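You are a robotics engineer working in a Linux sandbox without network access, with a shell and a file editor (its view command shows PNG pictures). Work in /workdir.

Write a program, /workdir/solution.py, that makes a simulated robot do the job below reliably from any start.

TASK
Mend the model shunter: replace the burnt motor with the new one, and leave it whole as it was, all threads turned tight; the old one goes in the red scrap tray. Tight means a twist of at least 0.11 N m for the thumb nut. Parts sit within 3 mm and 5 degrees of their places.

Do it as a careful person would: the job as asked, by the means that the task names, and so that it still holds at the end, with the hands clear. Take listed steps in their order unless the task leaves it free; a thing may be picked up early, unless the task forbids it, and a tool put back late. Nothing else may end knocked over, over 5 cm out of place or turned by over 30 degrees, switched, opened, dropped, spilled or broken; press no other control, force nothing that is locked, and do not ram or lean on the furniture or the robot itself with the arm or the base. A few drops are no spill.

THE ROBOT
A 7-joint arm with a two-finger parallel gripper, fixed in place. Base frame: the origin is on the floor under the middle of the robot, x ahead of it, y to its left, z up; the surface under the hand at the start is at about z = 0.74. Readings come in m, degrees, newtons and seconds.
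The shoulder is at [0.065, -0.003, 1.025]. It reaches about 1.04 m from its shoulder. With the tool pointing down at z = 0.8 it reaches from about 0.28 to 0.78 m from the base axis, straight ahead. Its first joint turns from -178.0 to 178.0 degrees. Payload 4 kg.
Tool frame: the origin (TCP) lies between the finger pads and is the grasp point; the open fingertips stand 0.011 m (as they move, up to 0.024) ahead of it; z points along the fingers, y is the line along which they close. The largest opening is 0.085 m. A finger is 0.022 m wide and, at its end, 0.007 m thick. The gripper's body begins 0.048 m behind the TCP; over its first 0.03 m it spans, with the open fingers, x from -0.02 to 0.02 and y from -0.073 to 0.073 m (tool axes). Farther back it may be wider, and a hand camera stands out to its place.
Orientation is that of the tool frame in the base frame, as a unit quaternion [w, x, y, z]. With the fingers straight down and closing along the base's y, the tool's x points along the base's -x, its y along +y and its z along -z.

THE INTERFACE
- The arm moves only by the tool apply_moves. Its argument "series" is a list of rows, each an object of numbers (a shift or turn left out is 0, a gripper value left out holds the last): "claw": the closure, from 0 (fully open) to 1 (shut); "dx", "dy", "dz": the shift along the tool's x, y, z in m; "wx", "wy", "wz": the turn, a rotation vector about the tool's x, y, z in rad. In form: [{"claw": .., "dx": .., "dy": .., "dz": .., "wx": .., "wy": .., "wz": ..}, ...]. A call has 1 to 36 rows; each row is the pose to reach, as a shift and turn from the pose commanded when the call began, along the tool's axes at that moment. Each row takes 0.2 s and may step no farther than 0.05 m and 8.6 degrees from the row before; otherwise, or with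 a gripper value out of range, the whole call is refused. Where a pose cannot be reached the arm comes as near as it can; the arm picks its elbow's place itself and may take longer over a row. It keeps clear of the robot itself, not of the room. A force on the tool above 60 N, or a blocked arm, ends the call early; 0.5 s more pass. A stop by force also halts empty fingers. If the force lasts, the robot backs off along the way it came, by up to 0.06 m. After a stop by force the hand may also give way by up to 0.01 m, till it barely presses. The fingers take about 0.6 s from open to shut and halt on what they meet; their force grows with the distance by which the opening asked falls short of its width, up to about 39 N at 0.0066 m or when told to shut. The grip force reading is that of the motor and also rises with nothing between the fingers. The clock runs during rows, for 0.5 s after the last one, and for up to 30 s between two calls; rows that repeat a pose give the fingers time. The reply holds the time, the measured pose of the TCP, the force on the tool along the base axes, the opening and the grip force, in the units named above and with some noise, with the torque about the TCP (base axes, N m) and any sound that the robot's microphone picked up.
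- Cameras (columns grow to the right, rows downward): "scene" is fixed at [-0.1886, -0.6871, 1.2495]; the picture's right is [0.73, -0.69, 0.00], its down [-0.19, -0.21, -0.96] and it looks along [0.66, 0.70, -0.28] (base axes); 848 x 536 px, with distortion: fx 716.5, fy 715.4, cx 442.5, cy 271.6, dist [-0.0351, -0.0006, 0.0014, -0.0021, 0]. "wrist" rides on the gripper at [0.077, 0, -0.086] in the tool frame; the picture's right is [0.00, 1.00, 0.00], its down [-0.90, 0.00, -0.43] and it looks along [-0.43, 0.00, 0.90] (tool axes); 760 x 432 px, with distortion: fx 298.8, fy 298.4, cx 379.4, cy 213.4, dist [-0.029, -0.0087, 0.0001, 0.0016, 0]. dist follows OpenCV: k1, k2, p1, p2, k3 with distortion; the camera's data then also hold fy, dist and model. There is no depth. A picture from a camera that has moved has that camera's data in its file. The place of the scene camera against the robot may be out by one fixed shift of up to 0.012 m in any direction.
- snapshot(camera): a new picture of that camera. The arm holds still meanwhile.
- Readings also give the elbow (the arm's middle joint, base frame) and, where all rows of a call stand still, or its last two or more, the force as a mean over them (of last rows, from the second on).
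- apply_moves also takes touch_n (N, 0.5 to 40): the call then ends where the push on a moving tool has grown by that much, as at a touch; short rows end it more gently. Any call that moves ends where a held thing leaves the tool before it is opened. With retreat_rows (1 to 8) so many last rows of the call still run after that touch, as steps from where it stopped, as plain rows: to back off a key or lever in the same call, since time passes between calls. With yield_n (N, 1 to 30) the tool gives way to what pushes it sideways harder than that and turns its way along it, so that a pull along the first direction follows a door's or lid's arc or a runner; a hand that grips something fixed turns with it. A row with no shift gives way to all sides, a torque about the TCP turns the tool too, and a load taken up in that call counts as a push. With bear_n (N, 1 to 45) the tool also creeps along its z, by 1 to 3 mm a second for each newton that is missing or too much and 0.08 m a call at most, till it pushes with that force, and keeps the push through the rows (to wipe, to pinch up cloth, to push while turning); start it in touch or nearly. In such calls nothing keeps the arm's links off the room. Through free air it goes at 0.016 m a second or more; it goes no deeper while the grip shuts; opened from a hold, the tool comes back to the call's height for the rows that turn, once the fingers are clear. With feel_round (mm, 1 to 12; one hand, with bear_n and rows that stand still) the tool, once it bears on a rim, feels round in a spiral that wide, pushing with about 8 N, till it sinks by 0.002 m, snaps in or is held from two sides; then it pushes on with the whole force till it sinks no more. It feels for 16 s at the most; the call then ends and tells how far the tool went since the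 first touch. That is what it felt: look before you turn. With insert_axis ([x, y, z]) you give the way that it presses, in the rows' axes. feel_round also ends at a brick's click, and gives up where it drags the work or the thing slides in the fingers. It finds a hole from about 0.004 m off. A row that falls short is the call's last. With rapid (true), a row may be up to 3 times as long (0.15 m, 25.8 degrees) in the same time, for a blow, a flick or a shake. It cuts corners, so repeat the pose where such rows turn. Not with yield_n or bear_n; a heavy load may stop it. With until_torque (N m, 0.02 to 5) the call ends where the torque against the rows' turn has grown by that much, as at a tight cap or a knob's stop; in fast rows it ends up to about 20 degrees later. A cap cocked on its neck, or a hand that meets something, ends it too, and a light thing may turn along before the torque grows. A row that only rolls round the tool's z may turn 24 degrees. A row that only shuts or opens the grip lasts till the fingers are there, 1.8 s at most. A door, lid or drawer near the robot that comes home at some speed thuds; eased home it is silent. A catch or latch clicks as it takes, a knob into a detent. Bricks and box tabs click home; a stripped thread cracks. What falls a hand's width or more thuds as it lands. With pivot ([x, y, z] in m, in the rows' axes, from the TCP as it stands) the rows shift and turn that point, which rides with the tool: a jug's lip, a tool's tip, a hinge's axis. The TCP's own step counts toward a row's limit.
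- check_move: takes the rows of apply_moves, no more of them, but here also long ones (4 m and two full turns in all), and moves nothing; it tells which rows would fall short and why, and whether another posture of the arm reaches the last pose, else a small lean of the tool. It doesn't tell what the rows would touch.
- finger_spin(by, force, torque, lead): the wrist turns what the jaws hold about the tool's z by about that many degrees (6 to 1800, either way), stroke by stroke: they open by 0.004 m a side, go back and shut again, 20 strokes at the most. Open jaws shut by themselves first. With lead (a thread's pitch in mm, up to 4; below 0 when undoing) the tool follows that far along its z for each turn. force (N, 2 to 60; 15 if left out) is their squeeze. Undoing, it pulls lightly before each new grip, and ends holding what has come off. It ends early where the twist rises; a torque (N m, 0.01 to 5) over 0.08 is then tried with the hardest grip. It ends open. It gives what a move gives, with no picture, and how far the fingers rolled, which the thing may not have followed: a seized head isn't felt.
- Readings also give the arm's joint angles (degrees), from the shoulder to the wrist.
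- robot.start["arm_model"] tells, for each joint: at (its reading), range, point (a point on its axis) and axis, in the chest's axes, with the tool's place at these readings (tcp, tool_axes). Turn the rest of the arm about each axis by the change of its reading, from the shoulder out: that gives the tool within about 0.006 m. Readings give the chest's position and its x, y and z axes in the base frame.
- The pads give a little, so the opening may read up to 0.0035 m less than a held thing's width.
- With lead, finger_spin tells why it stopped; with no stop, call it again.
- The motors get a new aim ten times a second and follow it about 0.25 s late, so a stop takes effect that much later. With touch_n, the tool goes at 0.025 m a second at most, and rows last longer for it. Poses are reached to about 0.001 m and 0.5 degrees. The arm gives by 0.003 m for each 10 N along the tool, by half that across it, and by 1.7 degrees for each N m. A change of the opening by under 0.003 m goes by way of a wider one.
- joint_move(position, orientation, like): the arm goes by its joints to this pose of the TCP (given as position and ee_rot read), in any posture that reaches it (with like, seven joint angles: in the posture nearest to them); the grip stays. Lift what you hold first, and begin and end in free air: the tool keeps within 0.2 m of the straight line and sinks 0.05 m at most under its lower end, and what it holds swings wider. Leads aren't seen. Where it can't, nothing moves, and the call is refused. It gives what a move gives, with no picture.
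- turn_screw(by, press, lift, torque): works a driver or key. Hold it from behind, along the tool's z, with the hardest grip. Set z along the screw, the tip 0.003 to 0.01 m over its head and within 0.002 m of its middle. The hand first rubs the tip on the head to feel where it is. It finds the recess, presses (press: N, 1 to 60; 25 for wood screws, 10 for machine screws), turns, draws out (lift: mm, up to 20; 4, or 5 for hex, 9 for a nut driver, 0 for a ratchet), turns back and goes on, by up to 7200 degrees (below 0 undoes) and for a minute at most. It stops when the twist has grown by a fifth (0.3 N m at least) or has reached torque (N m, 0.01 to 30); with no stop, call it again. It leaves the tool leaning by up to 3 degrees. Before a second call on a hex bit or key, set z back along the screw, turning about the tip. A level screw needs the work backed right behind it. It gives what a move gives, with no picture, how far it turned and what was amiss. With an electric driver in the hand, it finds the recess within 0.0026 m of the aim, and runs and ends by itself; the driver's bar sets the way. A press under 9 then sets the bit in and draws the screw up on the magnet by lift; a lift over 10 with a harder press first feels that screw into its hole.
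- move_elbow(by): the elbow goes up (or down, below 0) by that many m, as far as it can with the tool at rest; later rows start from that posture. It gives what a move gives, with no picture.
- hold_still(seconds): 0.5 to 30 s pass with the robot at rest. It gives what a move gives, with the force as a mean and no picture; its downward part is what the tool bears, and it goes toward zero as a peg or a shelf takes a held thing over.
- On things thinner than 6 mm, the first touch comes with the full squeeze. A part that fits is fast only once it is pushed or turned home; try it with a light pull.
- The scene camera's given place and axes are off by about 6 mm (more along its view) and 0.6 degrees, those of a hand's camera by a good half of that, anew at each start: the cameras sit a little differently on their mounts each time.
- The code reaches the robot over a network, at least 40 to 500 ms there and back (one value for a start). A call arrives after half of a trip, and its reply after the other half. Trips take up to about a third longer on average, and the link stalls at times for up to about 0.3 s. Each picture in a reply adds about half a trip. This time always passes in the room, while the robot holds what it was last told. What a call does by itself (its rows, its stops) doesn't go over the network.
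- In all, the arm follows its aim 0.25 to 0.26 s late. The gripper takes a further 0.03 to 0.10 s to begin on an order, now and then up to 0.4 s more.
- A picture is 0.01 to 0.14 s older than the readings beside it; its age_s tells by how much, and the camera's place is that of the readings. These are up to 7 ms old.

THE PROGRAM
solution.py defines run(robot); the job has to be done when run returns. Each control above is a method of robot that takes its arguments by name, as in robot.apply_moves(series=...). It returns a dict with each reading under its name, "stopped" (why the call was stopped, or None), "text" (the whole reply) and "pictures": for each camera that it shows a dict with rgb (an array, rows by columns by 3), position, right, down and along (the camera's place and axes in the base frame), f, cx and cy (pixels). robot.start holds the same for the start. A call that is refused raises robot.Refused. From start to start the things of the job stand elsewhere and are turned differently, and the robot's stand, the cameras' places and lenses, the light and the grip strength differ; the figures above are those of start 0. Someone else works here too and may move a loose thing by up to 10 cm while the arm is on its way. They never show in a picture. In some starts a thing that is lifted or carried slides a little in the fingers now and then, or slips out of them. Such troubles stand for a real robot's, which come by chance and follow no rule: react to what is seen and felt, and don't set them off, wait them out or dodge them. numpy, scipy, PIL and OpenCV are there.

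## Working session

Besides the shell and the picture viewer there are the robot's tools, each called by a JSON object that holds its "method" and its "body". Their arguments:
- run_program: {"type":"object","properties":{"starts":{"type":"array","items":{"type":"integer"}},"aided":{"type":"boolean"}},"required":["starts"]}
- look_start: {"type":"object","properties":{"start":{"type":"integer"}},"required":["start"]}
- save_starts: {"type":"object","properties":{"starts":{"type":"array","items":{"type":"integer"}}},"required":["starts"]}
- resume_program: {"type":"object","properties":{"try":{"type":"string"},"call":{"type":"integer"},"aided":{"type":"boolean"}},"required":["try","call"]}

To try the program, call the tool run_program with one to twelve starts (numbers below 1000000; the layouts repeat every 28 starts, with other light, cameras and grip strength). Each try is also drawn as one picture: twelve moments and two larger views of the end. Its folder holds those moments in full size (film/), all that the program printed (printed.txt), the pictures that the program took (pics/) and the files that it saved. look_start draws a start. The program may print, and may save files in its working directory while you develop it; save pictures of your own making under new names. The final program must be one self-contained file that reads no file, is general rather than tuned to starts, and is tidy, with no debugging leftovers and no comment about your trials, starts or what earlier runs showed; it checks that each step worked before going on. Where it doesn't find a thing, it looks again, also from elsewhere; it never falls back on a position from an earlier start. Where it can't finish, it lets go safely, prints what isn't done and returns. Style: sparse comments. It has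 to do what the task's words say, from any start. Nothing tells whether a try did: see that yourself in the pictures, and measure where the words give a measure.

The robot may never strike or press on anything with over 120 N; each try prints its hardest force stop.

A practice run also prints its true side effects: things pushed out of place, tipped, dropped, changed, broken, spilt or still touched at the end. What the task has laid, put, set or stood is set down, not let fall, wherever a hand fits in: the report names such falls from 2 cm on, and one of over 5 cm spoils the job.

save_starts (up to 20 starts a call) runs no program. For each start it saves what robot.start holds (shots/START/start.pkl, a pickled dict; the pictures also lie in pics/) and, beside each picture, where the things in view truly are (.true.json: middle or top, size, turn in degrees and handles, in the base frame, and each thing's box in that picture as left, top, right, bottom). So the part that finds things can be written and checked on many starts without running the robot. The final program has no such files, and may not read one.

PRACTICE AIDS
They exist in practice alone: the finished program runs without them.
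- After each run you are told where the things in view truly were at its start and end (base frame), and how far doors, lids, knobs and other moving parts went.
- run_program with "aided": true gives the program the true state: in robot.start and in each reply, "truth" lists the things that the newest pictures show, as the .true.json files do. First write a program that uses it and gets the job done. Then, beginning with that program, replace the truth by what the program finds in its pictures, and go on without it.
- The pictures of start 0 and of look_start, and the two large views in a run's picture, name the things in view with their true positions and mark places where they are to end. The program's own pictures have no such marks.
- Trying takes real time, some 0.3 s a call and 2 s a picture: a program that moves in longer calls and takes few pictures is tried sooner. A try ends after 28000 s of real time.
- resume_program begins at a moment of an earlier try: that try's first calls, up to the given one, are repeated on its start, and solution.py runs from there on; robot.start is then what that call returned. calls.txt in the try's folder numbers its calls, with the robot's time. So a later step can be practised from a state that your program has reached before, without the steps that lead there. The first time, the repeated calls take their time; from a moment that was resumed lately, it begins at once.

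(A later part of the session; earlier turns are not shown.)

```bash
cd /workdir/dev; cat q2_models.py
```

```text
# ---------------------------------------------------------------- the things
# Each has its origin on its underside, with y pointing to the cab's end of the shunter.

def spots(tint, xs, ys, zs, weight=1.0, facing=Z):
    """Points that show a tint (or, with a weight below 0, do not) when seen from the facing side."""
    return [(*p, *facing, *facing, TINTS.index(tint), weight) for p in itertools.product(*map(np.atleast_1d, (xs, ys, zs)))]


def side_spots(tint, x, ys, zs, weight=1.0, facing=X):
    return spots(tint, x, ys, zs, weight, facing) + spots(tint, -x, ys, zs, weight, facing * [-1, 1, 1])


def spot_ring(tint, y, z, radius, weight=1.0, facing=Z):
    return [s for p in ring(0, y, z, radius, 6) for s in spots(tint, *p, weight, facing)]


def rim(tint, corners, weight=1.0, outside=0.0):
    """Points on or outside the edges of a box, which count where that edge bounds it in the picture."""
    middle, half = corners.mean(0), np.ptp(corners, axis=0) / 2
    return [(*middle + (a + b) * (half + outside) + share * np.cross(a, b) * half, *10 * a, *-10 * b, TINTS.index(tint), weight)
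            for a, b in itertools.permutations(WAYS, 2) if a @ b == 0 for share in (-0.5, 0.5)]


class Thing:
    """A shape with tinted spots; a part also has a seat on the chassis and a way to be gripped.

    period: the turn after which it looks the same; grain: the search's step;
    tips: the fingertips' height on it; entry: the height over its seat where it meets its guides;
    bay: how far towards the robot and along the shunter it is put aside; falls: its axes that may be up after a fall.
    """

    def __init__(self, name, shape, marks=(), period=360, grain=2, seat=None, tips=0, entry=0, bay=(130, 90), falls=()):
        self.name, self.shape, self.period, self.grain, self.falls = name, shape, period, grain * MM, falls
        marks = np.array(marks, float).reshape(-1, 11)
        self.spots, self.facings = marks[:, :3] * MM, marks[:, 3:9].reshape(-1, 2, 3)
        self.tints, self.weights = marks[:, 9].astype(int), marks[:, 10]
        self.is_part, self.seat = seat is not None, pose(vec(0, *seat or (0, 0)) * MM)
        self.tips, self.entry, self.bay = tips * MM, entry * MM, vec(*bay) * MM
        self.size = np.ptp(shape.corners, axis=0)

    def corners(self, T):
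        return apply(T, self.shape.corners)

    def bottom(self, T):
        return self.corners(T)[:, 2].min()

    def lying(self, T, axis, level):
        """The pose next to T with this axis straight up and the lowest corner at this level."""
        T = aligned(T, axis, Z, self.shape.middle)
        return shifted(T, z=level - self.bottom(T))


CRADLE = Thing(
    'cradle',
    Shape([box(55, 140.1, (0, 15), 3), *[box(12, (103, 115), (10, 44), 1.8) * [1, y, 1] for y in (-1, 1)],
           *[box((22.8, 35.8), (64.2, 88), (10, 33.9), 1.8) * [x, y, 1] for x in (-1, 1) for y in (-1, 1)]],
          blind=[box(26, 99, (15, 51))], spacing=4),
    spots('wood', (-25, 25, -48, 48), (-133, 133), 15) + side_spots('wood', 48, (0, -45, 45), 15, 1, vec(1, 0, 0.45))
    + spots('wood', 0, (-70, 0, 70), 52, -1) + rim('wood', box(55, 140, (0, 15)), -1, 7),
    period=180, grain=4)
CHASSIS = Thing(
    'chassis',
    Shape([box(27.8, 99.9, (47.7, 52)), box(12.9, (-61, -11.6), (52, 56.5)), post(0, -3.2, (52, 5.2), (55.8, 5.2)),
           post(0, 16, (52, 5.7), (72, 5.7)), post(0, 16, (72, 3), (96.6, 3), (98.6, 2)),
           post(0, -70.1, (52, 5.7), (72, 5.7)), post(0, -70.1, (72, 2.8), (78, 2.8), (81, 1.6)),
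           box(23.9, (41, 87.2), (52, 58.8)), box(16.9, (25.5, 33), (52, 57.3)), box(16.9, (-91.2, -83), (52, 57.3))],
          [(panel(2, 56.5, 10.9, (-59, -13.6)), Z)], [box(25, 104, (20, 47.5))], spacing=3))
TRAY = Thing(
    'scrap tray',
    Shape([box(50, 65, (0, 4)), *[box((45, 50), 65, (0, 25)) * [s, 1, 1] for s in (-1, 1)],
           *[box(50, (60, 65), (0, 25)) * [1, s, 1] for s in (-1, 1)]], spacing=5),
    spots('red', (44, 0, -44), (59, 30, -30, -59), 22) + rim('red', box(50, 65, (0, 25)), -1, 6),
    period=180, grain=4)
CAB = Thing(
    'cab',
    Shape([box(27, (-28.2, 26.8), (0, 68.4)),
           np.array([[28.2 * t, y, 75 - 6.6 * t * t] for t in np.linspace(-1, 1, 9) for y in (-30.6, 29.7)])],
          [(panel(1, 26.8, 24.5, (2.1, 35)), Y)] + [(panel(1, 26.8, (s * 4.1, s * 22.2), (41.5, 59.5)), Y) for s in (-1, 1)]
          + [(panel(0, s * 27, (-18.2, 17.8), (40.5, 60)), s * X) for s in (-1, 1)],
          [box(21, (-38.5, -28), (53, 60))], spacing=3),
    spots('brass', (0, -18, 18), 27, (10, 27), 1.5, 0.6 * Y) + side_spots('blue', 27, (-20, 20), (10, 22, 34), 1, 0.6 * X)
    + spots('blue', (-24, 0, 24), -28, (45, 60), 1, -0.6 * Y) + spots('blue', (-25, 25), (-20, 0, 20), 2, 1, -Z)
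    + spots('edge', (-28, 28), (-20, 0, 20), 68.4, 0.5) + spots('edge', (-14, 14), (-30.6, 29.7), 73.3, 0.5)
    + spots('blue', (0, -20, 20), (-22, 22), 71, -1) + rim('blue', box(28, (-34, 29), (0, 72)), -0.5, 6),
    grain=4, seat=(65, 52), tips=28, entry=10, bay=(170, 200), falls=(X, -X, Y, -Y, -Z))
BONNET = Thing(
    'bonnet',
    Shape([box(19.9, (-64.9, 65.3), (0, 54.1), 3.5), post(0, -38.9, (54.1, 3.5), (63.8, 3.5))],
          [(panel(1, -64.9, 15.3, (4.2, 46.6)), -Y)], spacing=3),
    spots('blue', (13, -13), (0, -58, -25, 30, 58), 54) + spots('blue', 0, 39, 54, 2) + spots('blue', 0, -39, 61, -2, 10 * Z)
    + side_spots('blue', 20, (0, -58, -25, 30, 58), (10, 46), 0.7, 0.4 * X) + spots('blue', (18, -18), (0, -58, 58), 2, 1, -Z)
    + spots('brass', (-8, 8), -65, (12, 25, 38), 0.7, -0.4 * Y) + spots('blue', (18, -18), 64, (10, 45), 1, 0.4 * Y)
    + rim('blue', box(20, 65, (0, 54)), -1, 6),
    grain=3, seat=(-29, 52), tips=20, entry=10, bay=(200, 110), falls=(X, -X, Y, -Y, -Z))
NUT = Thing(
    'thumb nut',
    Shape([post(0, 0, (0, 12.75), (12, 12.75), sides=24)], [(ring(0, 0, 12, 3.4), Z), (ring(0, 0, 0, 3.4), -Z)]),
    spot_ring('brass', 0, 12, 8.5, 2) + spots('dark', 0, 0, 12, 2, 0.3 * Z) + spot_ring('brass', 0, 0, 8.5, 2, -Z)
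    + spots('brass', 9, (0, -8, 8), (3, 9), 2, 0.3 * X) + rim('brass', box(12, 12, (0, 12)), -0.7, 4),
    period=0, seat=(16, 88), tips=2, entry=11, bay=(130, -10), falls=(X,))
WEIGHT = Thing(
    'ballast weight',
    Shape([box(14, 30.1, (0, 11.4))], [(ring(0, y, z, 3.5), way) for y in (-16, 16) for z, way in ((11.4, Z), (0, -Z))]),
    spots('dark', 0, (16, -16), 11, 5, 0.4 * Z) + spot_ring('plain', 16, 11, 8) + spot_ring('plain', -16, 11, 8)
    + spots('edge', 14, (0, -22, 22), 5.7, -1.5, 0.3 * X) + spots('plain', 14, (0, -22, 22), 5.7, 1, 0.3 * X)
    + spots('edge', 14, (-30, 30), 5.7, 1.5, 0.3 * X) + rim('edge', box(14, 30, (0, 11.4))),
    period=180, seat=(0, 77), tips=2, entry=22, bay=(150, -120), falls=(X,))
BOARD = Thing(
    'circuit board',
    Shape([box(15.1, (-53.9, 53.5), (0, 4.9)), box(11.1, (-34.5, -11.1), (4.9, 11.5)), post(0, 9, (4.9, 2.8), (10.4, 2.8), (12.4, 1.8))],
          [(ring(0, y, z, 3.4), way) for y in (41, -45.1) for z, way in ((4.9, Z), (0, -Z))]),
    spots('green', (9, -9), (23, -48, 0, 48), 5) + spots('green', 0, 23, 5, 2) + spots('green', 0, -23, 11.5, -4)
    + spots('green', (9, -9), (0, -48, 48), 0, 1, -Z) + spots('green', 0, (-23, 23), 0, 3, -Z)
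    + rim('green', box(15, 54, (0, 5)), -1, 5),
    grain=3, seat=(-25, 72), tips=-8, entry=27, bay=(150, -120), falls=(-Z,))
MOTOR = Shape([box(9.9, (-18.5, 22), (0, 20), 3.5), box(9.7, (-21.8, -18.5), (0.3, 19.7), 1.6),
               post(0, 10, (27, 3.4), (40, 3.4))[:, [0, 2, 1]]],
              [(np.array([[-6, y, 20], [6, y, 20]]), Z) for y in (-13.8, 18.8)])
MOTOR_SPOTS = (spots('brass', 0, (33, 29, 37), 12, 3) + spots('brass', (-8, 8), 33, 10, -1) + spots('brass', 0, (8, 47), 12, -1)
               + spots('edge', (-9, 9), (-14, 0, 14), 18) + spots('edge', (-5, 5), (-21, -18), 19))
OLD_MOTOR = Thing('burnt motor', MOTOR, MOTOR_SPOTS + spots('dark', 0, (-12, 0, 12), 20, 2), seat=(-36.2, 52), tips=8, entry=5)
NEW_MOTOR = Thing('new motor', MOTOR, MOTOR_SPOTS + spots('plain', 0, (-20, -8, 8), 20, 2), seat=(-36.2, 52), tips=8, entry=5)
SHUNTER = Thing(
    'shunter',
    Shape([*CRADLE.shape.solids, CHASSIS.shape.solids[0], *[s + p.seat[:3, 3] / MM for p in (CAB, BONNET) for s in p.shape.solids]],
          blind=[box(26, 99, (15, 51))], spacing=4),
    spots('blue', (0, -13, 13), (-30, -86, -55), 106, 1.5) + spots('blue', (-18, 18), (48, 82), 124, -2)
    + spots('wood', (-45, 45), (-132, 132), 15) + side_spots('wood', 48, (0, -45, 45), 15, 1, vec(1, 0, 0.15))
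    + rim('blue', box(22, (-94, 92), (52, 106)), -1, 8),
    grain=4)


def tip_ahead(width):
    """How far the fingertips stand ahead of the TCP at this opening."""
    return math.sqrt(0.0575 ** 2 - (width / 2 - 0.0055) ** 2) - 0.033


@functools.cache
def hand_shape(opening_mm):
    half, tip = opening_mm / 2, tip_ahead(opening_mm * MM) / MM
    solids = [box(39, 45, (-110, -58))]
    for side in (-1, 1):
        solids += [s * [1, side, 1] for s in (
            box(13, (half - 0.3, half + 15), (tip - 40, tip + 2)), box(21, (half - 0.3, half + 38), (-70, tip - 37)),
            np.vstack([box(21, (half - 3, half + 20), (tip - 50, tip - 45)), box(21, (4, 30), (-85, -80))]))]
    return Shape(solids, spacing=8)


WRIST = Shape([box((40, 102), 24, (-115, -66)), box(46, 46, (-300, -110))], spacing=12)


def hand_points(tool, opening):
    return apply(tool, np.vstack([hand_shape(round(opening / MM)).points, WRIST.points]))
```

```bash
cd /workdir/dev; cat q3_view.py
```

```text
# ---------------------------------------------------------------- seeing

def ramp(x, zero_at, one_at):
    return np.clip((x - zero_at) / (one_at - zero_at), 0, 1)


def camera_pose(picture):
    axes = np.column_stack([picture[k] for k in ('right', 'down', 'along')])
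    return pose(picture['position'], Rotation.from_matrix(axes).as_matrix())


class View:
    """A picture of the hand's camera."""

    def __init__(self, picture, tool, mount, width):
        self.rgb = picture['rgb'].astype(np.float32)
        self.tool, self.camera = tool, tool @ mount
        self.focal = vec(picture['f'], picture.get('fy', picture['f']))
        self.centre = vec(picture['cx'], picture['cy'])
        self.dist = np.array(picture.get('dist', np.zeros(5)), float)
        self.size = np.array(self.rgb.shape[1::-1])
        self.hand = hand_shape(round(width / MM))

    @property
    def eye(self):
        return self.camera[:3, 3]

    def project(self, points, camera=None):
        local = apply(inverse(self.camera if camera is None else camera), points)
        x, y = np.clip(local[:, :2] / np.maximum(local[:, 2:], 1e-3), -1.6, 1.6).T
        k1, k2, p1, p2, k3 = self.dist
        r2 = x * x + y * y
        gain = 1 + r2 * (k1 + r2 * (k2 + r2 * k3))
        return np.column_stack([x * gain + 2 * p1 * x * y + p2 * (r2 + 2 * x * x),
                                y * gain + p1 * (r2 + 2 * y * y) + 2 * p2 * x * y]) * self.focal + self.centre

    def colours(self, pixels):
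        grid = pixels.astype(np.float32).reshape(len(pixels), -1, 2)
        return cv2.remap(self.rgb, grid, None, cv2.INTER_CUBIC, borderMode=cv2.BORDER_REPLICATE).reshape(*pixels.shape[:-1], 3)

    def tints(self):
        """A map for each tint, judged against the table: 1 where it shows, -1 where not, 0 behind the hand."""
        table = np.median(self.rgb[:self.size[1] // 2:4, ::4].reshape(-1, 3), axis=0)
        even = (cv2.GaussianBlur(self.rgb, (0, 0), 0.6) + 3) / (table + 3)
        warm, cold, light = np.log(even[..., 0] / even[..., 1]), np.log(even[..., 2] / even[..., 1]), even.mean(2)
        maps = dict(
            blue=ramp(cold - warm, 0.15, 0.45),
            green=ramp(warm, -0.05, -0.15) * ramp(cold, 0.06, -0.02),
            brass=ramp(cold, -0.3, -0.55) * ramp(warm, 0.85, 0.65) * ramp(warm, -0.05, 0.05),
            red=ramp(warm, 0.5, 0.8),
            wood=ramp(warm - cold, 0.17, 0.3) * ramp(warm - cold, 1.1, 0.9),
            dark=ramp(light, 0.65, 0.45),
            plain=ramp(np.hypot(warm, cold), 0.3, 0.18) * ramp(light, 0.4, 0.55),
            edge=ramp(cv2.morphologyEx(np.log(even + 0.1), cv2.MORPH_GRADIENT, np.ones((5, 5))).max(2), 0.05, 0.14))
        pixels = np.mgrid[2:self.size[1]:4, 2:self.size[0]:4][::-1].transpose(1, 2, 0)
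        rays = cv2.undistortPoints((pixels.reshape(-1, 1, 2) - self.centre) / self.focal, np.eye(3), self.dist)
        far = apply(self.camera, 0.5 * np.insert(rays.reshape(-1, 2), 2, 1, axis=1))
        clear = ~self.hand.hides(self.tool, far, self.eye).reshape(pixels.shape[:2])
        clear = cv2.resize(clear.astype(np.float32), tuple(map(int, self.size)), interpolation=cv2.INTER_NEAREST)
        clear[[0, -1]] = clear[:, [0, -1]] = 0
        return np.array([(2 * maps[name] - 1) * clear for name in TINTS], np.float32)

    def tint(self, which, points):
        pixels = np.clip(self.project(points.reshape(-1, 3)).round().astype(int), 0, self.size - 1)
        return self.tints[which, pixels[:, 1].reshape(points.shape[:-1]), pixels[:, 0].reshape(points.shape[:-1])]

    def likeness(self, thing, R, origins, blinds=()):
        """For one attitude and many places: the tally of the thing's spots, and the most that it could be."""
        facings = thing.facings @ R.T
        ids = np.flatnonzero((unit(facings)[..., 2] > -0.9).all(1))
        points = origins[:, None] + thing.spots[ids] @ R.T
        weights = thing.weights[ids] * (np.einsum('psk,sfk->psf', unit(self.eye - points), facings[ids]) > 0.15).all(2)
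        shown = self.tint(thing.tints[ids], points)
        for other, place in blinds:
            shown[0, other.hides(place, points[0], self.eye)] = 0
        return np.array([(shown * weights).sum(1), (np.abs(weights) * np.where(shown == 0, 0.2, 1)).sum(1) + 1])

    def outline(self, shape, T, blinds=()):
        """Visible edge samples: their numbers, pixels, normals and lengths in the picture."""
        ids = shape.outline(T, self.eye)
        pixels = self.project(apply(T, shape.points[ids]))
        ids = ids[((pixels > 3) & (pixels < self.size - 4)).all(1)]
        for other, place in [(self.hand, self.tool), *blinds]:
            ids = ids[~other.hides(place, apply(T, shape.points[ids]), self.eye)]
        pixels = self.project(apply(T, shape.points[ids]))
        along = self.project(apply(T, shape.points[ids] + shape.steps[ids])) - pixels
        return ids, pixels, unit(along)[:, ::-1] * [1, -1], np.linalg.norm(along, axis=1)

    def edges_near(self, pixels, normals, reach):
        """The offset along each normal to the likeliest edge, and its strength from 0 to 1."""
        if not len(pixels):
            return np.zeros(0), np.zeros(0)
        offsets = np.arange(-reach - 1.5, reach + 1.6, 0.5)
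        line = pixels[:, None] + offsets[:, None] * normals[:, None]
        side = (normals[:, ::-1] * [1, -1])[:, None]
        strip = (self.colours(line - side) + self.colours(line) + self.colours(line + side)) / 3
        slope = np.linalg.norm(strip[:, 4:] - strip[:, :-4], axis=2)
        level = strip[:, 2:-2].mean(2)
        a, b, c = slope[:, :-2], slope[:, 1:-1], slope[:, 2:]
        offsets = offsets[3:-3]
        strength = b * b / (b * b + (7 + 0.12 * level[:, 1:-1]) ** 2) * ((b >= a) & (b > c))
        best = (strength * b ** 0.3 * np.exp(-(offsets / reach) ** 2)).argmax(1)
        pick = np.arange(len(best)), best
        shift = 0.25 * (c - a)[pick] / np.maximum((2 * b - a - c)[pick], 1e-3)
        return offsets[best] + np.clip(shift, -0.25, 0.25), strength[pick]

    def support(self, shape, T, blinds=()):
        """For each of the shape's axes: how much of the outline along it lies on edges, and how much there is."""
        ids, pixels, normals, lengths = self.outline(shape, T, blinds)
        offset, strength = self.edges_near(pixels, normals, 2)
        weights = lengths * (unit(shape.steps[ids]) ** 2).T
        return np.array([weights @ (strength * np.exp(-(offset / 1.5) ** 2)), weights.sum(1) + 5])


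def likeness(thing, R, origins, views, blinds=()):
    return np.divide(*sum(view.likeness(thing, R, origins, blinds) for view in views))


def candidates(thing, axis, cells, views):
    """The likeliest poses of the thing lying with this axis up on any of these points, with their scores."""
    rest = thing.lying(pose(), axis, 0)
    key = np.flatnonzero((unit(thing.facings)[:, 0] @ axis > 0.9) & (thing.weights > 0))[0]
    cells = cells + Z * apply(rest, thing.spots[key])
    cells = cells[np.max([view.tint(thing.tints[key], cells) for view in views], axis=0) > 0]
    period = thing.period if axis[2] > 0 else max(thing.period, 180)
    found = [np.zeros((0, 5))]
    for yaw in np.arange(0, max(period, 1), min(10, 0.8 / thing.size.max())):
        R = turn('z', yaw) @ rest[:3, :3]
        origins = cells - R @ thing.spots[key]
        score = likeness(thing, R, origins, views)
        found.append(np.column_stack([score, np.full(len(score), yaw), origins])[score > 0.15])
    found, best = np.vstack(found), []
    while len(found) and len(best) < 6:
        first = found[found[:, 0].argmax()]
        turned = wrap(found[:, 1] - first[1], period or 360)
        near = (np.linalg.norm(found[:, 2:] - first[2:], axis=1) < 7 * thing.grain) & (np.abs(turned) < 25)
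        top = near & (found[:, 0] > first[0] - 0.04)
        best.append((first[0], pose(found[top, 2:].mean(0), turn('z', first[1] + turned[top].mean()) @ rest[:3, :3])))
        found = found[~near]
    return best


def solve(layout, slack, reaches):
    """The numbers x that lay outlines on the pictures' edges; slack is their expected spread.

    layout(x) lists (view, camera pose, shape, shape pose, other shapes in the way).
    """
    slack = np.asarray(slack, float)
    x = np.zeros(len(slack))
    free = np.flatnonzero(slack > 0)
    for reach in reaches:
        moved = [layout(x + 1e-3 * np.eye(len(x))[k]) for k in free]
        rows = []
        for i, (view, camera, shape, T, blinds) in enumerate(layout(x)):
            view.camera = camera
            ids, pixels, normals, lengths = view.outline(shape, T, blinds)
            offset, strength = view.edges_near(pixels, normals, reach)
            slopes = [((view.project(apply(m[i][3], m[i][2].points[ids]), m[i][1]) - pixels) * normals).sum(1) / 1e-3 for m in moved]
            rows.append(np.column_stack([offset, strength * np.minimum(lengths / 6, 1), *slopes]))
        rows = np.vstack(rows)
        offset, weight, J = rows[:, 0], rows[:, 1], rows[:, 2:]
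        step = np.zeros(len(free))
        for scale in np.geomspace(reach, max(0.6, reach / 4), 6):
            w = weight / (1 + ((offset - J @ step) / scale) ** 2) ** 2
            step = np.linalg.solve(J.T @ (J * w[:, None]) + np.diag(slack[free] ** -2.0),
                                   J.T @ (w * offset) - x[free] * slack[free] ** -2.0)
        x[free] += step
    return x


def fit(thing, T, views, slack, reaches, blinds=()):
    """The pose near T that the edges show; slack holds two shifts and a rise (mm), two tilts and a turn (degrees)."""
    def layout(x):
        moved = nudged(T, x, thing.shape.middle)
        return [(view, view.camera, thing.shape, moved, blinds) for view in views]
    order = ([2, 1, 0], [0, 2, 1], [0, 1, 2])[np.abs(top_axis(T)).argmax()]
    slack = np.reshape(slack, (2, 3))[:, order].ravel() * [1, 1, 1, 1, 1, thing.period > 0]
    return nudged(T, solve(layout, slack, reaches), thing.shape.middle)


def match(thing, T, views, blinds=()):
    """How well outline (lengthwise and crosswise alike) and tints agree with the pictures, each up to 1."""
    edges = np.divide(*sum(view.support(thing.shape, T, blinds) for view in views))
    return edges[top_axis(T) == 0].mean(), likeness(thing, T[:3, :3], T[None, :3, 3], views, blinds)[0]
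```

```bash
cd /workdir/dev; cat q4_arm.py dbg.py
```

```text
# ---------------------------------------------------------------- the arm

ROW = ('dx', 'dy', 'dz', 'wx', 'wy', 'wz')
STILL = np.zeros(6)


def hand_down(x, y, z, towards, lean=0):
    """The hand pointing down with its camera on the side of this heading; a lean above 0 raises the camera."""
    return pose((x, y, z), turn('z', towards) @ np.diag([1.0, -1.0, -1.0]) @ turn('y', lean))


def slant(tool):
    return 180 - tilt(tool)


class Arm:
    def __init__(self, robot):
        self.robot, self.clicked = robot, False
        self.note(robot.start)
        self.aim, self.doubt = self.tool, 1.0
        model = robot.start['arm_model']
        points = np.array(model['point']) + robot.start['chest position']
        self.shoulder = vec(*points[0, :2], points[1, 2])
        self.reach = np.linalg.norm(points[3] - points[1]) + np.linalg.norm(points[5] - points[3]) - 0.016
        self.hand = np.linalg.norm(np.subtract(model['tcp'], model['point'][5]))

    def note(self, reply):
        w, x, y, z = reply['ee_rot']
        self.tool = pose(reply['position'], Rotation.from_quat([x, y, z, w]).as_matrix())
        self.width, self.joints = reply['grip_width'], reply['joint angles']
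        self.force, self.stopped = vec(*reply.get('mean force', reply['force'])), reply.get('stopped')
        self.clicked |= any(sound in str(reply.get('heard')) for sound in ('snap', 'click'))

    def bearing(self, T):
        return math.degrees(math.atan2(*(T[:3, 3] - self.shoulder)[1::-1]))

    def twist(self, T):
        """About what the last joint reads at this pose."""
        return wrap(heading(T) - self.bearing(T))

    def reachable(self, T, least=0):
        """The pose, leaning outwards about the fingertips as far as the arm's length demands."""
        axis = turn('z', self.bearing(T)) @ vec(0, -1, 0)
        for lean in range(least, 50):
            leaning = nudged(T, [0, 0, 0, *(T[:3, :3].T @ axis * lean)], vec(0, 0, 0.02))
            if np.linalg.norm(apply(leaning, (0, 0, -self.hand)) - self.shoulder) <= self.reach:
                return leaning
        raise Trouble('a place is out of reach')

    def call(self, steps, width=None, **options):
        """Runs steps from the commanded pose; tells whether something stopped the arm."""
        rows = [dict(zip(ROW, [*(MM * step[:3]).tolist(), *np.radians(step[3:]).tolist()])) for step in steps]
        if width is not None:
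            rows = [dict(row, claw=1 - float(width) / OPEN) for row in rows]
        self.note(self.robot.apply_moves(series=rows, **options))
        self.track(steps[-1], 'yield_n' in options or 'bear_n' in options)
        return bool(self.stopped)

    def track(self, step, pliant):
        """Keeps up an estimate of the commanded pose, about which the measured one scatters."""
        planned = nudged(self.aim, step)
        distance, angle = apart(planned, self.tool)
        if self.stopped or pliant or distance > 3 * MM or angle > 1.5:
            self.aim, self.doubt = self.tool, 0.1 if self.stopped else 1.0
        elif step.any():
            self.doubt += 0.05 + (np.linalg.norm(step[:3]) / 120) ** 2
            self.doubt /= self.doubt + 1
            self.aim = nudged(planned, self.doubt * step_between(planned, self.tool))

    def follow(self, poses, width=None, **options):
        while poses:
            steps = [step_between(self.aim, T) for T in poses[:36]]
            steps = list(itertools.takewhile(lambda step: np.linalg.norm(step[3:]) < 170, steps))
            if self.call(steps, width, **options):
                return True
            poses = poses[len(steps):]
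            if poses and apart(self.aim, poses[0])[0] > 0.049:
                raise Trouble('the arm fell short')
        return False

    def leg(self, A, B, stride, eased=True):
        spin = self.twist(B) - self.twist(A) + wrap(self.bearing(B) - self.bearing(A))
        if abs(wrap(spin)) < 3:
            spin = wrap(spin)
        rest = rotvec((turn('z', spin) @ A[:3, :3]).T @ B[:3, :3])
        count = max(apart(A, B)[0] / stride, (abs(spin) + np.linalg.norm(rest)) / 7.5)
        shares = np.linspace(0, 1, 1 + max(1, math.ceil(count * (math.pi / 2 if eased else 1) - 0.2)))[1:]
        if eased:
            shares = (1 - np.cos(math.pi * shares)) / 2
        return [pose(A[:3, 3] + s * (B - A)[:3, 3], turn('z', s * spin) @ A[:3, :3] @ from_rotvec(s * rest)) for s in shares]

    def go(self, *stops, width=None):
        poses = [self.aim]
        for T in stops:
            if apart(poses[-1], T)[0] > 2.5 * MM or T is stops[-1]:
                poses += self.leg(poses[-1], T, 0.036) + [T]
        self.glide(poses[1:-1], width)

    def glide(self, poses, width=None):
        if self.follow(poses, width):
            raise Trouble(f'the arm was stopped: {self.stopped}')
        if apart(self.tool, poses[-1])[0] > 0.012:
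            raise Trouble('the arm fell short')

    def settle(self, T):
        for _ in range(3):
            if apart(self.tool, T)[0] > 0.8 * MM:
                self.go(T)

    def feel(self, T, force, stride=2 * MM, **options):
        """Moves gently towards the pose; tells whether it met something on the way."""
        return self.follow(self.leg(self.aim, T, stride, eased=False), touch_n=force, **options)

    def roll(self, degrees, rise=0.0, pace=12, **options):
        """Turns the hand about its axis, anticlockwise as seen from above; gives the turn made."""
        before = heading(self.tool)
        shares = np.linspace(0, 1, 1 + max(1, math.ceil(abs(degrees) / pace)))[1:]
        self.call([s * vec(0, 0, -rise / MM, 0, 0, -degrees) for s in shares], **options)
        return degrees / 2 + wrap(heading(self.tool) - before - degrees / 2)

    def grip(self, width):
        self.call([STILL], width)

    def press(self, force):
        self.call([STILL] * 10, bear_n=force, yield_n=1.5)

    def rest(self):
        self.note(self.robot.hold_still(seconds=0.5))

    def straighten(self, T):
        """Goes to the pose by the joints, ending with the elbow up."""
        x, y, z, w = Rotation.from_matrix(T[:3, :3]).as_quat().tolist()
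        like = [self.bearing(T), 35, 0, 75, 0, 70, self.twist(T)]
        try:
            self.note(self.robot.joint_move(position=T[:3, 3].tolist(), orientation=[w, x, y, z], like=like))
        except self.robot.Refused:
            return
        self.aim, self.doubt = self.tool, 1.0

    @property
    def upright(self):
        return abs(self.joints[2]) < 20 and abs(self.joints[6] - self.twist(self.tool)) < 40


# ---- development logging only
import pickle as _pk, sys as _sys, time as _tm
np.set_printoptions(precision=2, suppress=True, linewidth=200)
_N={CRADLE:'service cradle',CHASSIS:'shunter chassis',TRAY:'scrap tray',CAB:'shunter cab',BONNET:'long bonnet',NUT:'thumb nut',WEIGHT:'ballast weight',BOARD:'circuit board',OLD_MOTOR:'burnt motor',NEW_MOTOR:'new motor'}
_LIMIT=2200
_log=open('log.txt','w',buffering=1); _S=dict(n=0,t=0,truth={},calls=0,brief=[])
def _p(*a): print(f"{_S['t']:6.1f} #{_S['calls']}",*a,file=_log)
def _b(*a): _p('**',*a); _S['brief'].append(f"{_S['t']:.0f} "+' '.join(map(str,a)))
def _who(): 
    f=_sys._getframe(2); o=[]
    while f and len(o)<3:
        n=f.f_code.co_name
        if not n.startswith(('_','<')) and n not in('call','follow','note','track'): o.append(n)
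        f=f.f_back
    return '<'.join(o)
_note=Arm.note
def _n(self,r):
    _note(self,r); _S['t']=r['time']; _S['calls']+=1
    extra=[x[:110] for x in r['text'].split('\n') if not x.startswith('stopped') and x.split(':')[0] not in ("stopped","joints allow a turn about the tool's z of",'time','position','ee_rot','force','mean force','ft_torque','grip_width','gripper_force','joint angles','elbow','chest position','chest axes','truth')] if _S['calls']>1 else []
    _p(_who(),np.round(self.tool[:3,3]*1000,1).tolist(),f'h{heading(self.tool):.1f} t{180-tilt(self.tool):.1f}','F',self.force.tolist(),'T',self.torque.tolist(),f"w{self.width*1000:.1f} g{r['gripper_force']} j3={self.joints[2]:.0f} j7={self.joints[6]:.0f}",(self.stopped or '')[:70],*extra)
    if _S['t']>_LIMIT: raise SystemExit('dev time limit')
    h=r.get('heard')
    if h and 'nothing' not in str(h): _b('heard',h)
Arm.note=_n
def _true(thing):
    t=_S['truth'].get(_N[thing])
    if t is None: return None
    R=turn('z',t['yaw']+90); c=np.array(t['centre'])-R@(thing.shape.middle*[1,1,0])
    return pose([c[0],c[1],TABLE if thing is CHASSIS else t['foot_top_z'][0]],R),t['tilt']
def _d(thing,T):
    s=f"{thing.name} {np.round(T[:3,3]*1000,1).tolist()} h{heading(T):.1f} t{tilt(T):.1f}"; tr=_true(thing)
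    if tr: s+=f" ERR {np.round((T-tr[0])[:3,3]*1000,1).tolist()} {wrap(heading(T)-heading(tr[0]),thing.period or 1e-9):.1f} truetilt {tr[1]}"
    return s
class _Rob:
    def __init__(s,r): s._r=r
    def __getattr__(s,k): return getattr(s._r,k)
    def snapshot(s,**k):
        g=s._r.snapshot(**k); _S['calls']+=1; _S['pic']=g; _S['truth']={t['name']:t for t in g.get('truth',[])}; return g
_look=Job.look
def _l(self):
    v=_look(self); _S['n']+=1; v.n=_S['n']; p=dict(_S['pic']['pictures']['wrist']); p['rgb']=cv2.imencode('.png',p['rgb'],[cv2.IMWRITE_PNG_COMPRESSION,1])[1]
    _pk.dump(dict(pic=p,tool=v.tool,mount=self.mount,width=self.arm.width,truth=_S['truth'],at={t.name:T for t,T in self.at.items()},held=self.held and self.held.name,grip=self.grip,who=_who()),open(f"v{v.n:03d}.pkl",'wb'))
    _p('LOOK',v.n,_who()); return v
Job.look=_l
_match=match
def match(thing,T,views,blinds=()):
    r=_match(thing,T,views,blinds); w=_who()
    if 'search' not in w or r[0]+r[1]/2>0.6: _p('   match',w,[getattr(v,'n',0) for v in views],_d(thing,T),np.array(r))
    return r
def _wrap(name,after=None):
    f=getattr(Job,name)
    def _w(self,*a,**k):
        _p('>>',name,*[getattr(x,'name',x) for x in a if isinstance(x,(Thing,str))])
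        try: r=f(self,*a,**k)
        except Trouble as e:
            if not getattr(e,'told',0): e.told=1; _b('TROUBLE in',name,e)
            raise
        if after: after(self,r,*a)
        return r
    setattr(Job,name,_w)
_wrap('inspect',lambda s,r,t:_p('SEEN',s.place(t),_d(t,s.at[t]),'|',_d(CHASSIS,s.at[CHASSIS]),'| off seat',(inverse(s.seat(t))@s.at[t])[:3,3]/MM))
_wrap('hunt',lambda s,r,t:(_b if CHASSIS in s.at and NEW_MOTOR in s.at else _p)('HUNTED',_d(t,r)))
_wrap('calibrate',lambda s,r:(_p if r else _b)('CAL',r,s.mount[:3,3]/MM,rotvec(s.mount[:3,:3]),_d(CHASSIS,s.at[CHASSIS])))
_wrap('tighten',lambda s,r,h:_b('TIGHTEN',r,round(h/MM,2),s.arm.torque,NUT in s.loose))
_wrap('check_hold',lambda s,r:_p('HOLD',s.grip[:3,3]/MM,rotvec(s.grip[:3,:3]@hand_down(0,0,0,90)[:3,:3]),_d(s.held,r.tool@s.grip)))
for _k in 'take install insert park scrap unscrew screw_down recover bring get_ready reach_for draw_out set_down'.split(): _wrap(_k)
_run=run
def run(robot):
    t=_tm.time()
    try: _run(_Rob(robot))
    finally: print('\n'.join(x[:150] for x in _S['brief'][:14])); print('time',_S['t'],'real',round(_tm.time()-t),'looks',_S['n'])
```

```bash
cd /workdir/dev; sed -n 1,420p q5_job.py
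```

```text
# ---------------------------------------------------------------- the job

FLAT = (4, 4, 0, 0, 0, 5)
FREE = (4, 4, 5, 6, 2, 8)
ASKEW = (5, 5, 6, 12, 12, 10)
UNTRUED = (4, 4, 3, 0.5, 0.5, 5)
SNUG = (1, 1, 0, 0, 0, 0.5)
HELD = (1, 1, 3, 3, 0, 1)
SURVEY = [(0.55, y, 1.02, 90) for y in (0.0, 0.22, -0.22, 0.44, -0.44)] + [(0.45, y, 1.08, 100 * y) for y in (0.0, 0.3, -0.3)]
THREAD = 6 * MM
PITCH = 1 * MM
TIGHT = 0.18
TURNING_LEAN = -28
STEPS = ([(part, 'table') for part in (CAB, BONNET, NUT, WEIGHT, BOARD)] + [(OLD_MOTOR, 'tray')]
         + [(part, 'seat') for part in (NEW_MOTOR, BOARD, WEIGHT, NUT, BONNET, CAB)])

# In the part's own axes: the hand's pose, the way that is to point up when it is put aside, and a cost.
Grasp = collections.namedtuple('Grasp', 'tool width up cost')


def belief(thing, T, views, blinds):
    """Above 0 where the pictures bear out this pose."""
    edges, tints = match(thing, T, views, blinds)
    return edges + tints / 2 - 0.75 + 3 * min(0, edges - 0.3) + 3 * min(0, tints - 0.35)


def facing_like(thing, T, model):
    """T turned by the thing's symmetry to head as nearly as it can like the model pose."""
    by = wrap(heading(model) - heading(T)) if tilt(T) < 45 else 0
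    return T @ pose(R=turn('z', thing.period * round(by / thing.period) if thing.period else by))


def grasp_at(part, up, ahead, lean=0, along=0.0, turning=False):
    """A grasp from the side that is up, with the camera ahead; a turning one holds the end that is to come up."""
    axes = pose(R=np.column_stack([ahead, np.cross(up, ahead), up]))
    corners = apply(inverse(axes), part.shape.corners)
    low, high = corners.min(0), corners.max(0)
    width = high[1] - low[1]
    tips = vec(along if up[2] else along + (low + high)[0] / 2, (low + high)[1] / 2,
               part.tips if up[2] > 0 else max(low[2] + MM, high[2] - 0.03))
    tips[2] += 0.011 * abs(math.sin(math.radians(lean)))
    cost = 0.6 * (ahead[1] == 0) + 0.1 * (ahead[1] < 0) + abs(lean) / 50 + 0.4 * (along != 0)
    if turning:
        tips[0] = max(low[0] + 0.011, high[0] - 0.014)
        cost = -2.5 if ahead[2] > 0 else -2
        up = unit(ahead - 0.36 * up) if part is BOARD else ahead
    return Grasp(axes @ hand_down(*tips, 0, lean) @ pose((0, 0, -tip_ahead(width))), width, up, cost)


def grasps(part, up, may_turn):
    """All ways to take a part that lies with this axis up."""
    for ahead in WAYS:
        across = np.abs(np.cross(up, ahead))
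        if not across.any() or part.size @ across > (0.05 if part.shape is MOTOR else 0.07):
            continue
        for lean, along in itertools.product((0, 22, -22), (0, 0.3, -0.3) if part.size @ np.abs(ahead) > 0.05 else (0,)):
            yield grasp_at(part, up, ahead, lean, along * part.size @ np.abs(ahead))
        if may_turn and up[2] < 1 and (ahead[2] > 0 or ahead[1]):
            yield grasp_at(part, up, ahead, TURNING_LEAN, turning=True)


def squared(grasp, tool, T):
    """The pose in the hand of a part that lay at T, once the pads have centred and squared it."""
    point = apply(grasp.tool, (0, 0, tip_ahead(grasp.width)))
    grip = aligned(inverse(tool) @ T, grasp.tool[:3, 1], Y, point)
    return shifted(grip, y=-apply(grip, point)[1])


class Job:
    def __init__(self, robot):
        self.robot, self.arm = robot, Arm(robot)
        self.mount = inverse(self.arm.tool) @ camera_pose(robot.start['pictures']['wrist'])
        self.at = {}
        self.held = self.grasp = self.grip = self.span = None
        self.surveys, self.fallen = [], set()
        self.misses, self.nut_tight = 0, True
        self.todo = list(STEPS)

    # ------------------------------------------------------------ looking

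    def look(self):
        self.arm.rest()
        picture = self.robot.snapshot(camera='wrist')['pictures']['wrist']
        if self.holding():
            self.at[self.held] = self.arm.tool @ self.grip
        return View(picture, self.arm.tool, self.mount, self.arm.width)

    def look_twice(self, tool, spread=0.03):
        """Two pictures, from either side of the pose."""
        stops = [self.arm.reachable(tool @ pose((side * spread / 1.5 - 0.01, side * spread, 0))) for side in (-1, 1)]
        views = []
        for stop in sorted(stops, key=lambda T: apart(T, self.arm.tool)[0]):
            self.travel(stop)
            views.append(self.look())
        return views

    def others(self, thing):
        return [(other, T) for other, T in self.at.items() if other is not thing]

    def blinds(self, thing):
        return [(other.shape, T) for other, T in self.others(thing)]

    def aboard(self, thing, T):
        middle = apply(T, thing.shape.middle)
        return thing.is_part and thing.bottom(T) > TABLE + 0.03 and over(CHASSIS.corners(self.at[CHASSIS]), middle, 0.01)

    def seat(self, part):
        return self.at[CHASSIS] @ part.seat

    def refine(self, thing, T, views, blinds, reaches=(12, 8, 5, 3, 2)):
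        """The pose near T that the pictures show, and the belief in it; it lies flat unless it is seen not to."""
        slack = ASKEW if thing in self.fallen else FREE if thing.is_part else UNTRUED if thing is SHUNTER else FLAT
        T = fit(thing, T, views, slack, reaches, blinds)
        trust = belief(thing, T, views, blinds)
        level = thing.bottom(aligned(T, top_axis(T), Z, thing.shape.middle))
        flat = thing.lying(T, top_axis(T), TABLE if level < TABLE + 2.5 * MM else level)
        askew = apart(T, flat)[1]
        if not thing.is_part or askew > 12:
            return T, trust
        flat = fit(thing, flat, views, FLAT, (4, 3, 2), blinds)
        flat_trust = belief(thing, flat, views, blinds)
        return (flat, flat_trust) if flat_trust > trust - (0.15 if askew < 4 else 0.03) else (T, trust)

    def search(self, thing, views, around, radius):
        """The thing's pose near this point, or None; a part may lie on other things, and any way up after a fall."""
        steps = np.arange(-radius, radius, thing.grain)
        cells = np.stack(np.meshgrid(steps, steps, [0]), axis=-1).reshape(-1, 3)
        cells = cells[np.linalg.norm(cells, axis=1) < radius] + [*around[:2], TABLE]
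        regions = [cells]
        if thing.is_part:
            high = over(CRADLE.corners(self.at[CRADLE]), cells)
            regions = [np.vstack([area + 0.013 * level * Z for level in levels])
                       for area, levels in ((cells[~high], range(2)), (cells[high], range(1, 8)))]
        axes = [Z, *thing.falls] if thing in self.fallen else [Z]
        blinds, found = [] if thing is CRADLE else self.blinds(thing), []
        for region in regions:
            guesses = sorted((guess for axis in axes for guess in candidates(thing, axis, region, views)), key=lambda guess: -guess[0])
            found += [self.refine(thing, T, views, blinds) for _, T in guesses[:10]]
        found = [(T, trust) for T, trust in found if trust > 0 and self.possible(thing, T, views)]
        return max(found, key=lambda pair: pair[1])[0] if found else None

    def possible(self, thing, T, views):
        twin = {OLD_MOTOR: NEW_MOTOR, NEW_MOTOR: OLD_MOTOR}.get(thing)
        if twin in self.at and apart(T, self.at[twin])[0] < 0.015:
            return False
        middle = apply(T, [thing.shape.middle])
        in_sight = any((np.abs(view.project(middle) / view.size - 0.5) < 0.47).all() for view in views)
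        on_cradle = CRADLE in self.at and over(CRADLE.corners(self.at[CRADLE]), middle[0])
        return in_sight and (not thing.is_part or -4 * MM < thing.bottom(T) - TABLE < (0.11 if on_cradle else 0.02))

    def hunt(self, thing):
        """Looks for the thing from high up, starting where it was last."""
        last = self.at.get(thing, pose())
        for x, y, z, towards in sorted(SURVEY, key=lambda s: (s[3] != 90, abs(s[1] - last[1, 3]))):
            views = self.look_twice(hand_down(x, y, z, towards), 0.04)
            self.surveys.append(views)
            T = self.search(thing, views, (x, y), 0.42)
            if T is not None:
                return facing_like(thing, T, last)
        raise Trouble(f'the {thing.name} is not to be found')

    def find(self, thing, views):
        """Looks for the thing about its last place in these pictures, then everywhere."""
        last = self.at[thing]
        T = self.search(thing, views, apply(last, thing.shape.middle), 0.14)
        return self.hunt(thing) if T is None else facing_like(thing, T, last)

    def move_shunter(self, thing, T):
        """Takes note that the cradle or the chassis stands at T, with all that it carries."""
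        motion = T @ inverse(self.at[thing])
        for other in [o for o, P in self.others(self.held) if o in (thing, CHASSIS) or self.aboard(o, P)]:
            self.at[other] = motion @ self.at[other]

    def follow_shunter(self, views):
        """Brings the shunter's place up to date; tells whether it still stood about where it was."""
        last = self.at[CRADLE]
        T, trust = self.refine(CRADLE, last, views, self.blinds(CRADLE), (8, 5, 3, 2))
        self.move_shunter(CRADLE, T if trust > -0.05 else self.hunt(CRADLE))
        if trust > -0.05:
            self.move_shunter(CHASSIS, fit(CHASSIS, self.at[CHASSIS], views, SNUG, (4, 3, 2), self.blinds(CHASSIS)))
        return trust > -0.05 and apart(T, last)[0] < 4 * MM

    def inspect(self, part):
        """Looks at the part from close by, and for it elsewhere if it has gone."""
        for _ in range(6):
            views = self.look_twice(self.viewpoint(part))
            if self.aboard(part, self.at[part]) and not self.follow_shunter(views):
                continue
            if self.place(part) == 'tray':
                self.at[TRAY] = self.find(TRAY, views)
            last, blinds = self.at[part], self.blinds(part)
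            T, trust = max((self.refine(part, nudged(last, (0, along, 0, 0, 0, 0)), views, blinds) for along in (0, -3, 3)),
                           key=lambda pair: pair[1])
            if self.place(part) == 'seat':
                home = fit(part, self.seat(part), views, SNUG, (3, 2), blinds)
                if belief(part, home, views, blinds) > max(0, trust - 0.08):
                    T = home
            self.at[part] = facing_like(part, T, last) if trust > 0 and part not in self.fallen else self.find(part, views)
            distance, angle = apart(self.at[part], last)
            if distance < 5 * MM and angle < 20:
                return
        raise Trouble(f'the {part.name} is not seen clearly')

    def place(self, part):
        """Where the part was last seen to be."""
        T = self.at[part]
        distance, angle = apart(facing_like(part, T, self.seat(part)), self.seat(part))
        if distance < 2.2 * MM and angle < 3:
            return 'seat'
        if over(TRAY.corners(self.at[TRAY]), part.corners(T), -4 * MM).all():
            return 'tray'
        clear = gap(part.corners(T), CRADLE.corners(self.at[CRADLE])) > 0.01
        return 'table' if clear and tilt(T) < 1 else 'astray'

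    def calibrate(self):
        """Finds the shunter, and from several sides of it how the camera sits on the hand."""
        self.at.clear()
        shunter = self.at[SHUNTER] = SHUNTER.lying(self.hunt(SHUNTER), Z, TABLE)
        views, middle = [], apply(shunter, (0, 0, 0.06))
        for twist, lean in ((90, 0), (90, -20), (145, -20), (0, 0), (-90, -20), (-90, 0)):
            self.travel(self.arm.reachable(hand_down(*middle, self.arm.bearing(shunter) + twist, lean) @ pose((-0.02, 0, -0.145))))
            views.append(self.look())

        def arrange(x):
            chassis = nudged(shunter, x[6:12])
            return nudged(self.mount, x[:6]), {CRADLE: nudged(chassis, x[12:]), CHASSIS: chassis,
                                               CAB: chassis @ CAB.seat, BONNET: chassis @ BONNET.seat}

        def layout(x):
            mount, at = arrange(x)
            return [(view, view.tool @ mount, thing.shape, T, [(o.shape, P) for o, P in at.items() if o is not thing])
                    for view in views for thing, T in at.items()]

        slack = [4, 4, 4, 0.5, 0.5, 0.5, *FLAT, 0.5, 0.5, 0, 0, 0, 0.3]
        mount, self.at = arrange(solve(layout, slack, (16, 12, 8, 6, 4, 3, 2, 2)))
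        for view in views:
            view.camera = view.tool @ mount
        if min(match(thing, self.at[thing], [view], self.blinds(thing))[0] for view in views for thing in (CRADLE, BONNET)) < 0.3:
            return False
        self.mount = mount
        for view in itertools.chain(*self.surveys):
            view.camera = view.tool @ mount
        self.at.update({part: self.seat(part) for part in (NUT, WEIGHT, BOARD, OLD_MOTOR)})
        return True

    # ------------------------------------------------------------ moving about

    def headroom(self, tool):
        """How far the pose lies over the lowest safe one: over all things if the hand is empty, else over those near."""
        if not self.held:
            tops = [thing.corners(T)[:, 2].max() for thing, T in self.at.items()]
            return hand_points(tool, 0.02)[:, 2].min() - max(tops, default=TABLE + 0.14) - 0.012
        part = self.held
        load = apply(tool @ self.grip, part.shape.points)
        points = np.vstack([load, hand_points(tool, self.grasp.width)])
        room = load[:, 2].min() - TABLE - max(0.025, 0.8 * part.size[2])
        for thing, T in self.others(part):
            near = over(thing.corners(T), points, 0.02)
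            room = min(room, points[near, 2].min(initial=np.inf) - thing.corners(T)[:, 2].max() - 0.012)
        return room

    def raised(self, tool):
        return self.arm.reachable(shifted(tool, z=max(0, -self.headroom(tool))))

    def travel(self, tool):
        """Goes to a pose in free air: up, across and down, but with a part no higher than need be."""
        arm = self.arm
        if self.held:
            level = min(arm.aim[2, 3], tool[2, 3])
            track = [shifted(T, z=level - T[2, 3]) for T in (arm.aim, tool)]
            track = [track[0], *arm.leg(*track, 0.02)]
            lifts = np.array([arm.aim[2, 3] - level, *[-self.headroom(T) for T in track], tool[2, 3] - level]).clip(0)
            index = np.arange(len(lifts))
            lifts = (lifts - 0.025 * np.abs(index - index[:, None])).max(1)[1:-1]
            track = [arm.reachable(shifted(T, z=lift)) for T, lift in zip(track, lifts)]
            arm.glide(arm.leg(arm.aim, track[0], 0.03) + track + arm.leg(track[-1], tool, 0.03))
            return
        if arm.width < OPEN - 0.003 or not arm.upright:
            arm.go(self.raised(arm.tool))
        if not arm.upright:
            arm.go(arm.reachable(hand_down(*arm.tool[:2, 3], max(0.96, arm.tool[2, 3]), heading(arm.tool))))
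            arm.straighten(arm.tool)
        arm.go(self.raised(arm.tool), self.raised(tool), tool, width=OPEN)

    def get_ready(self):
        """Brings the elbow up and the wrist round, high over the table."""
        self.arm.go(shifted(self.arm.tool, z=max(0, 1.08 - self.arm.tool[2, 3])), width=OPEN)
        for x, z in ((0.48, 1.08), (0.38, 1.13), (0.48, 1.08), (0.32, 1.2), (0.48, 1.08)):
            self.arm.straighten(hand_down(x, 0, z, 90))
            if self.arm.upright and abs(self.arm.twist(self.arm.tool) - 90) < 10:
                return
        raise Trouble('the arm finds no working posture')

    def clearance(self, part, tool, width):
        """The room between the hand, opened round this width, and the other things."""
        points = hand_points(tool, min(OPEN, width + 0.018))
        return min(thing.shape.distance(T, points) for thing, T in self.others(part))

    def hand_at(self, grasp, T):
        """The hand's pose for this grasp of a part at T, kept off the table."""
        tool = self.arm.reachable(T @ grasp.tool)
        tips = apply(tool, box(0.011, grasp.width / 2 + 0.016, (0, tip_ahead(grasp.width))))
        return shifted(tool, z=max(0, TABLE + 0.7 * MM - tips[:, 2].min()))

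    def choose_grasp(self, part, may_turn=False):
        """The best grasp of the part as it lies, or after misses one of the next best."""
        def cost(grasp):
            tool = self.hand_at(grasp, T)
            camera = apply(tool, (0.1, 0, -0.07))
            behind = (camera - self.at[CRADLE][:3, 3]) @ turn('z', 90 * round(self.arm.bearing(self.at[CRADLE]) / 90))[:, 0]
            return (grasp.cost + 5 * (abs(self.arm.twist(tool)) > 150 or camera[2] < TABLE + 0.025) + 3 * (behind > 0.14)
                    + 4 * (grasp.cost < 0 and apart(tool, T @ grasp.tool)[1] > 5) + 5 * ramp(self.clearance(part, tool, grasp.width), 0, -0.01))
        T = self.at[part]
        if self.place(part) == 'seat':
            return grasp_at(part, Z, Y)
        return sorted(grasps(part, top_axis(T), may_turn), key=cost)[self.misses % 4]

    def tray_pose(self):
        """The hand over the tray, leaning outwards with the camera on the far side."""
        tray = self.at[TRAY]
        return self.arm.reachable(hand_down(*tray[:2, 3], TABLE + 0.036, self.arm.bearing(tray)) @ pose((-0.014, 0, 0)), 15)

    def viewpoint(self, thing):
        if thing is TRAY or self.place(thing) == 'tray':
            return self.raised(shifted(self.tray_pose() @ pose((-0.06, 0, 0)), z=0.13))
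        x, y, z = apply(self.at[thing], thing.shape.middle)
        towards = heading(self.at[thing] @ self.choose_grasp(thing).tool)
        wide = 0.03 * (thing in self.fallen)
        return self.raised(hand_down(x, y, z + 0.08 + wide, towards) @ pose((max(thing.size[2] / 2, wide), 0, 0)))

    # ------------------------------------------------------------ taking

    def reach_for(self, part, grasp):
        """Lowers the open fingers round the part, and sees that it is still there."""
        T = self.at[part]
        tool = self.hand_at(grasp, T)
        depth = tip_ahead(grasp.width) - apply(inverse(tool), part.corners(T))[:, 2].min()
        above = self.arm.reachable(shifted(tool, z=depth + 0.006))
        self.travel(self.raised(above))
        self.arm.go(above, width=min(OPEN, grasp.width + 0.018))
        short = 0
        if self.arm.feel(tool, 4, 4 * MM):
            short = self.arm.tool[2, 3] - tool[2, 3] + 2.5 * MM
            self.arm.go(shifted(self.arm.tool, z=2.5 * MM))
        views, blinds = [self.look()], self.blinds(part)
        seen = T if part is OLD_MOTOR and self.place(part) == 'seat' else fit(part, T, views, FLAT, (8, 5, 3, 2), blinds)
        if belief(part, seen, views, blinds) < -0.1 or apart(seen, T)[0] > 4 * MM:
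            raise Trouble(f'the {part.name} has moved')
        self.misses += 1
        if short > min(depth - 2 * MM, 0.014):
            raise Trouble(f'the fingers met something at the {part.name}')
        self.at[part] = seen
        self.arm.settle(shifted(self.hand_at(grasp, seen), z=short))

    def close_on(self, width, squeeze=OPEN):
        self.arm.grip(max(0.0, width - squeeze))
        if not max(width - 0.012, 3 * MM) < self.arm.width < width + 4 * MM:
            raise Trouble('the fingers do not hold the part')

    def take(self, part, grasp):
        self.reach_for(part, grasp)
        aboard = self.aboard(part, self.at[part])
        if part is NUT and apart(self.at[NUT], self.seat(NUT))[0] < THREAD + 2 * MM:
            grasp = grasp_at(NUT, Z, Y)
            tool = self.unscrew()
        else:
            self.close_on(grasp.width)
            tool = self.arm.tool
        self.held, self.grasp, self.grip, self.span = part, grasp, squared(grasp, tool, self.at[part]), self.arm.width
        self.fallen.discard(part)
        self.draw_out(part.entry + 0.006 if aboard else 0.012, 14 if part is CAB else 6)
        self.misses = 0
        self.arm.go(self.raised(self.arm.tool))
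        self.check_hold()

    def draw_out(self, height, force):
        """Lifts the held part off its guides, or leaves it there if it sticks."""
        part, start = self.held, self.arm.tool
        stuck = self.arm.feel(shifted(start, z=height), force)
        if stuck and self.holding():
            stuck = self.arm.feel(shifted(self.arm.tool, z=height), force, yield_n=2)
        self.arm.rest()
        self.keep_hold(part)
        if stuck or self.arm.force[2] < -3.5:
            self.arm.feel(start, force + 4)
            self.let_go()
            raise Trouble(f'the {part.name} is stuck')

    def holding(self):
        """Whether the hand still has its part; if not, the part is taken to have fallen straight down."""
        if self.held and self.arm.width < 0.6 * self.span:
            part, self.held = self.held, None
            T = self.arm.tool @ self.grip
            self.at[part] = part.lying(T, top_axis(T), TABLE + (part.seat[2, 3] if self.aboard(part, T) else 0))
            self.fallen.add(part)
        return self.held is not None

    def keep_hold(self, part):
        if not self.holding():
            raise Trouble(f'the {part.name} slipped out')

    def check_hold(self):
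        """Measures how the part sits in the hand, where it may have slid down."""
        part, view = self.held, self.look()
        self.keep_hold(part)
        best, trust = None, -np.inf
        for slide in np.arange(0, part.size.max() / 3, 4 * MM):
            T = fit(part, shifted(self.at[part], z=-slide), [view], HELD, (8, 5, 3, 2))
            score = belief(part, T, [view], []) - 0.08 * (slide > 0)
            if score > trust:
                best, trust = T, score
        if trust < -0.25:
            raise Trouble(f'the {part.name} has shifted in the fingers')
        kept = best if apart(best, self.at[part])[1] > 4 else shifted(self.at[part], *(best - self.at[part])[:3] @ [*part.shape.middle, 1])
        self.grip = inverse(view.tool) @ kept
        return view

    # ------------------------------------------------------------ putting
```

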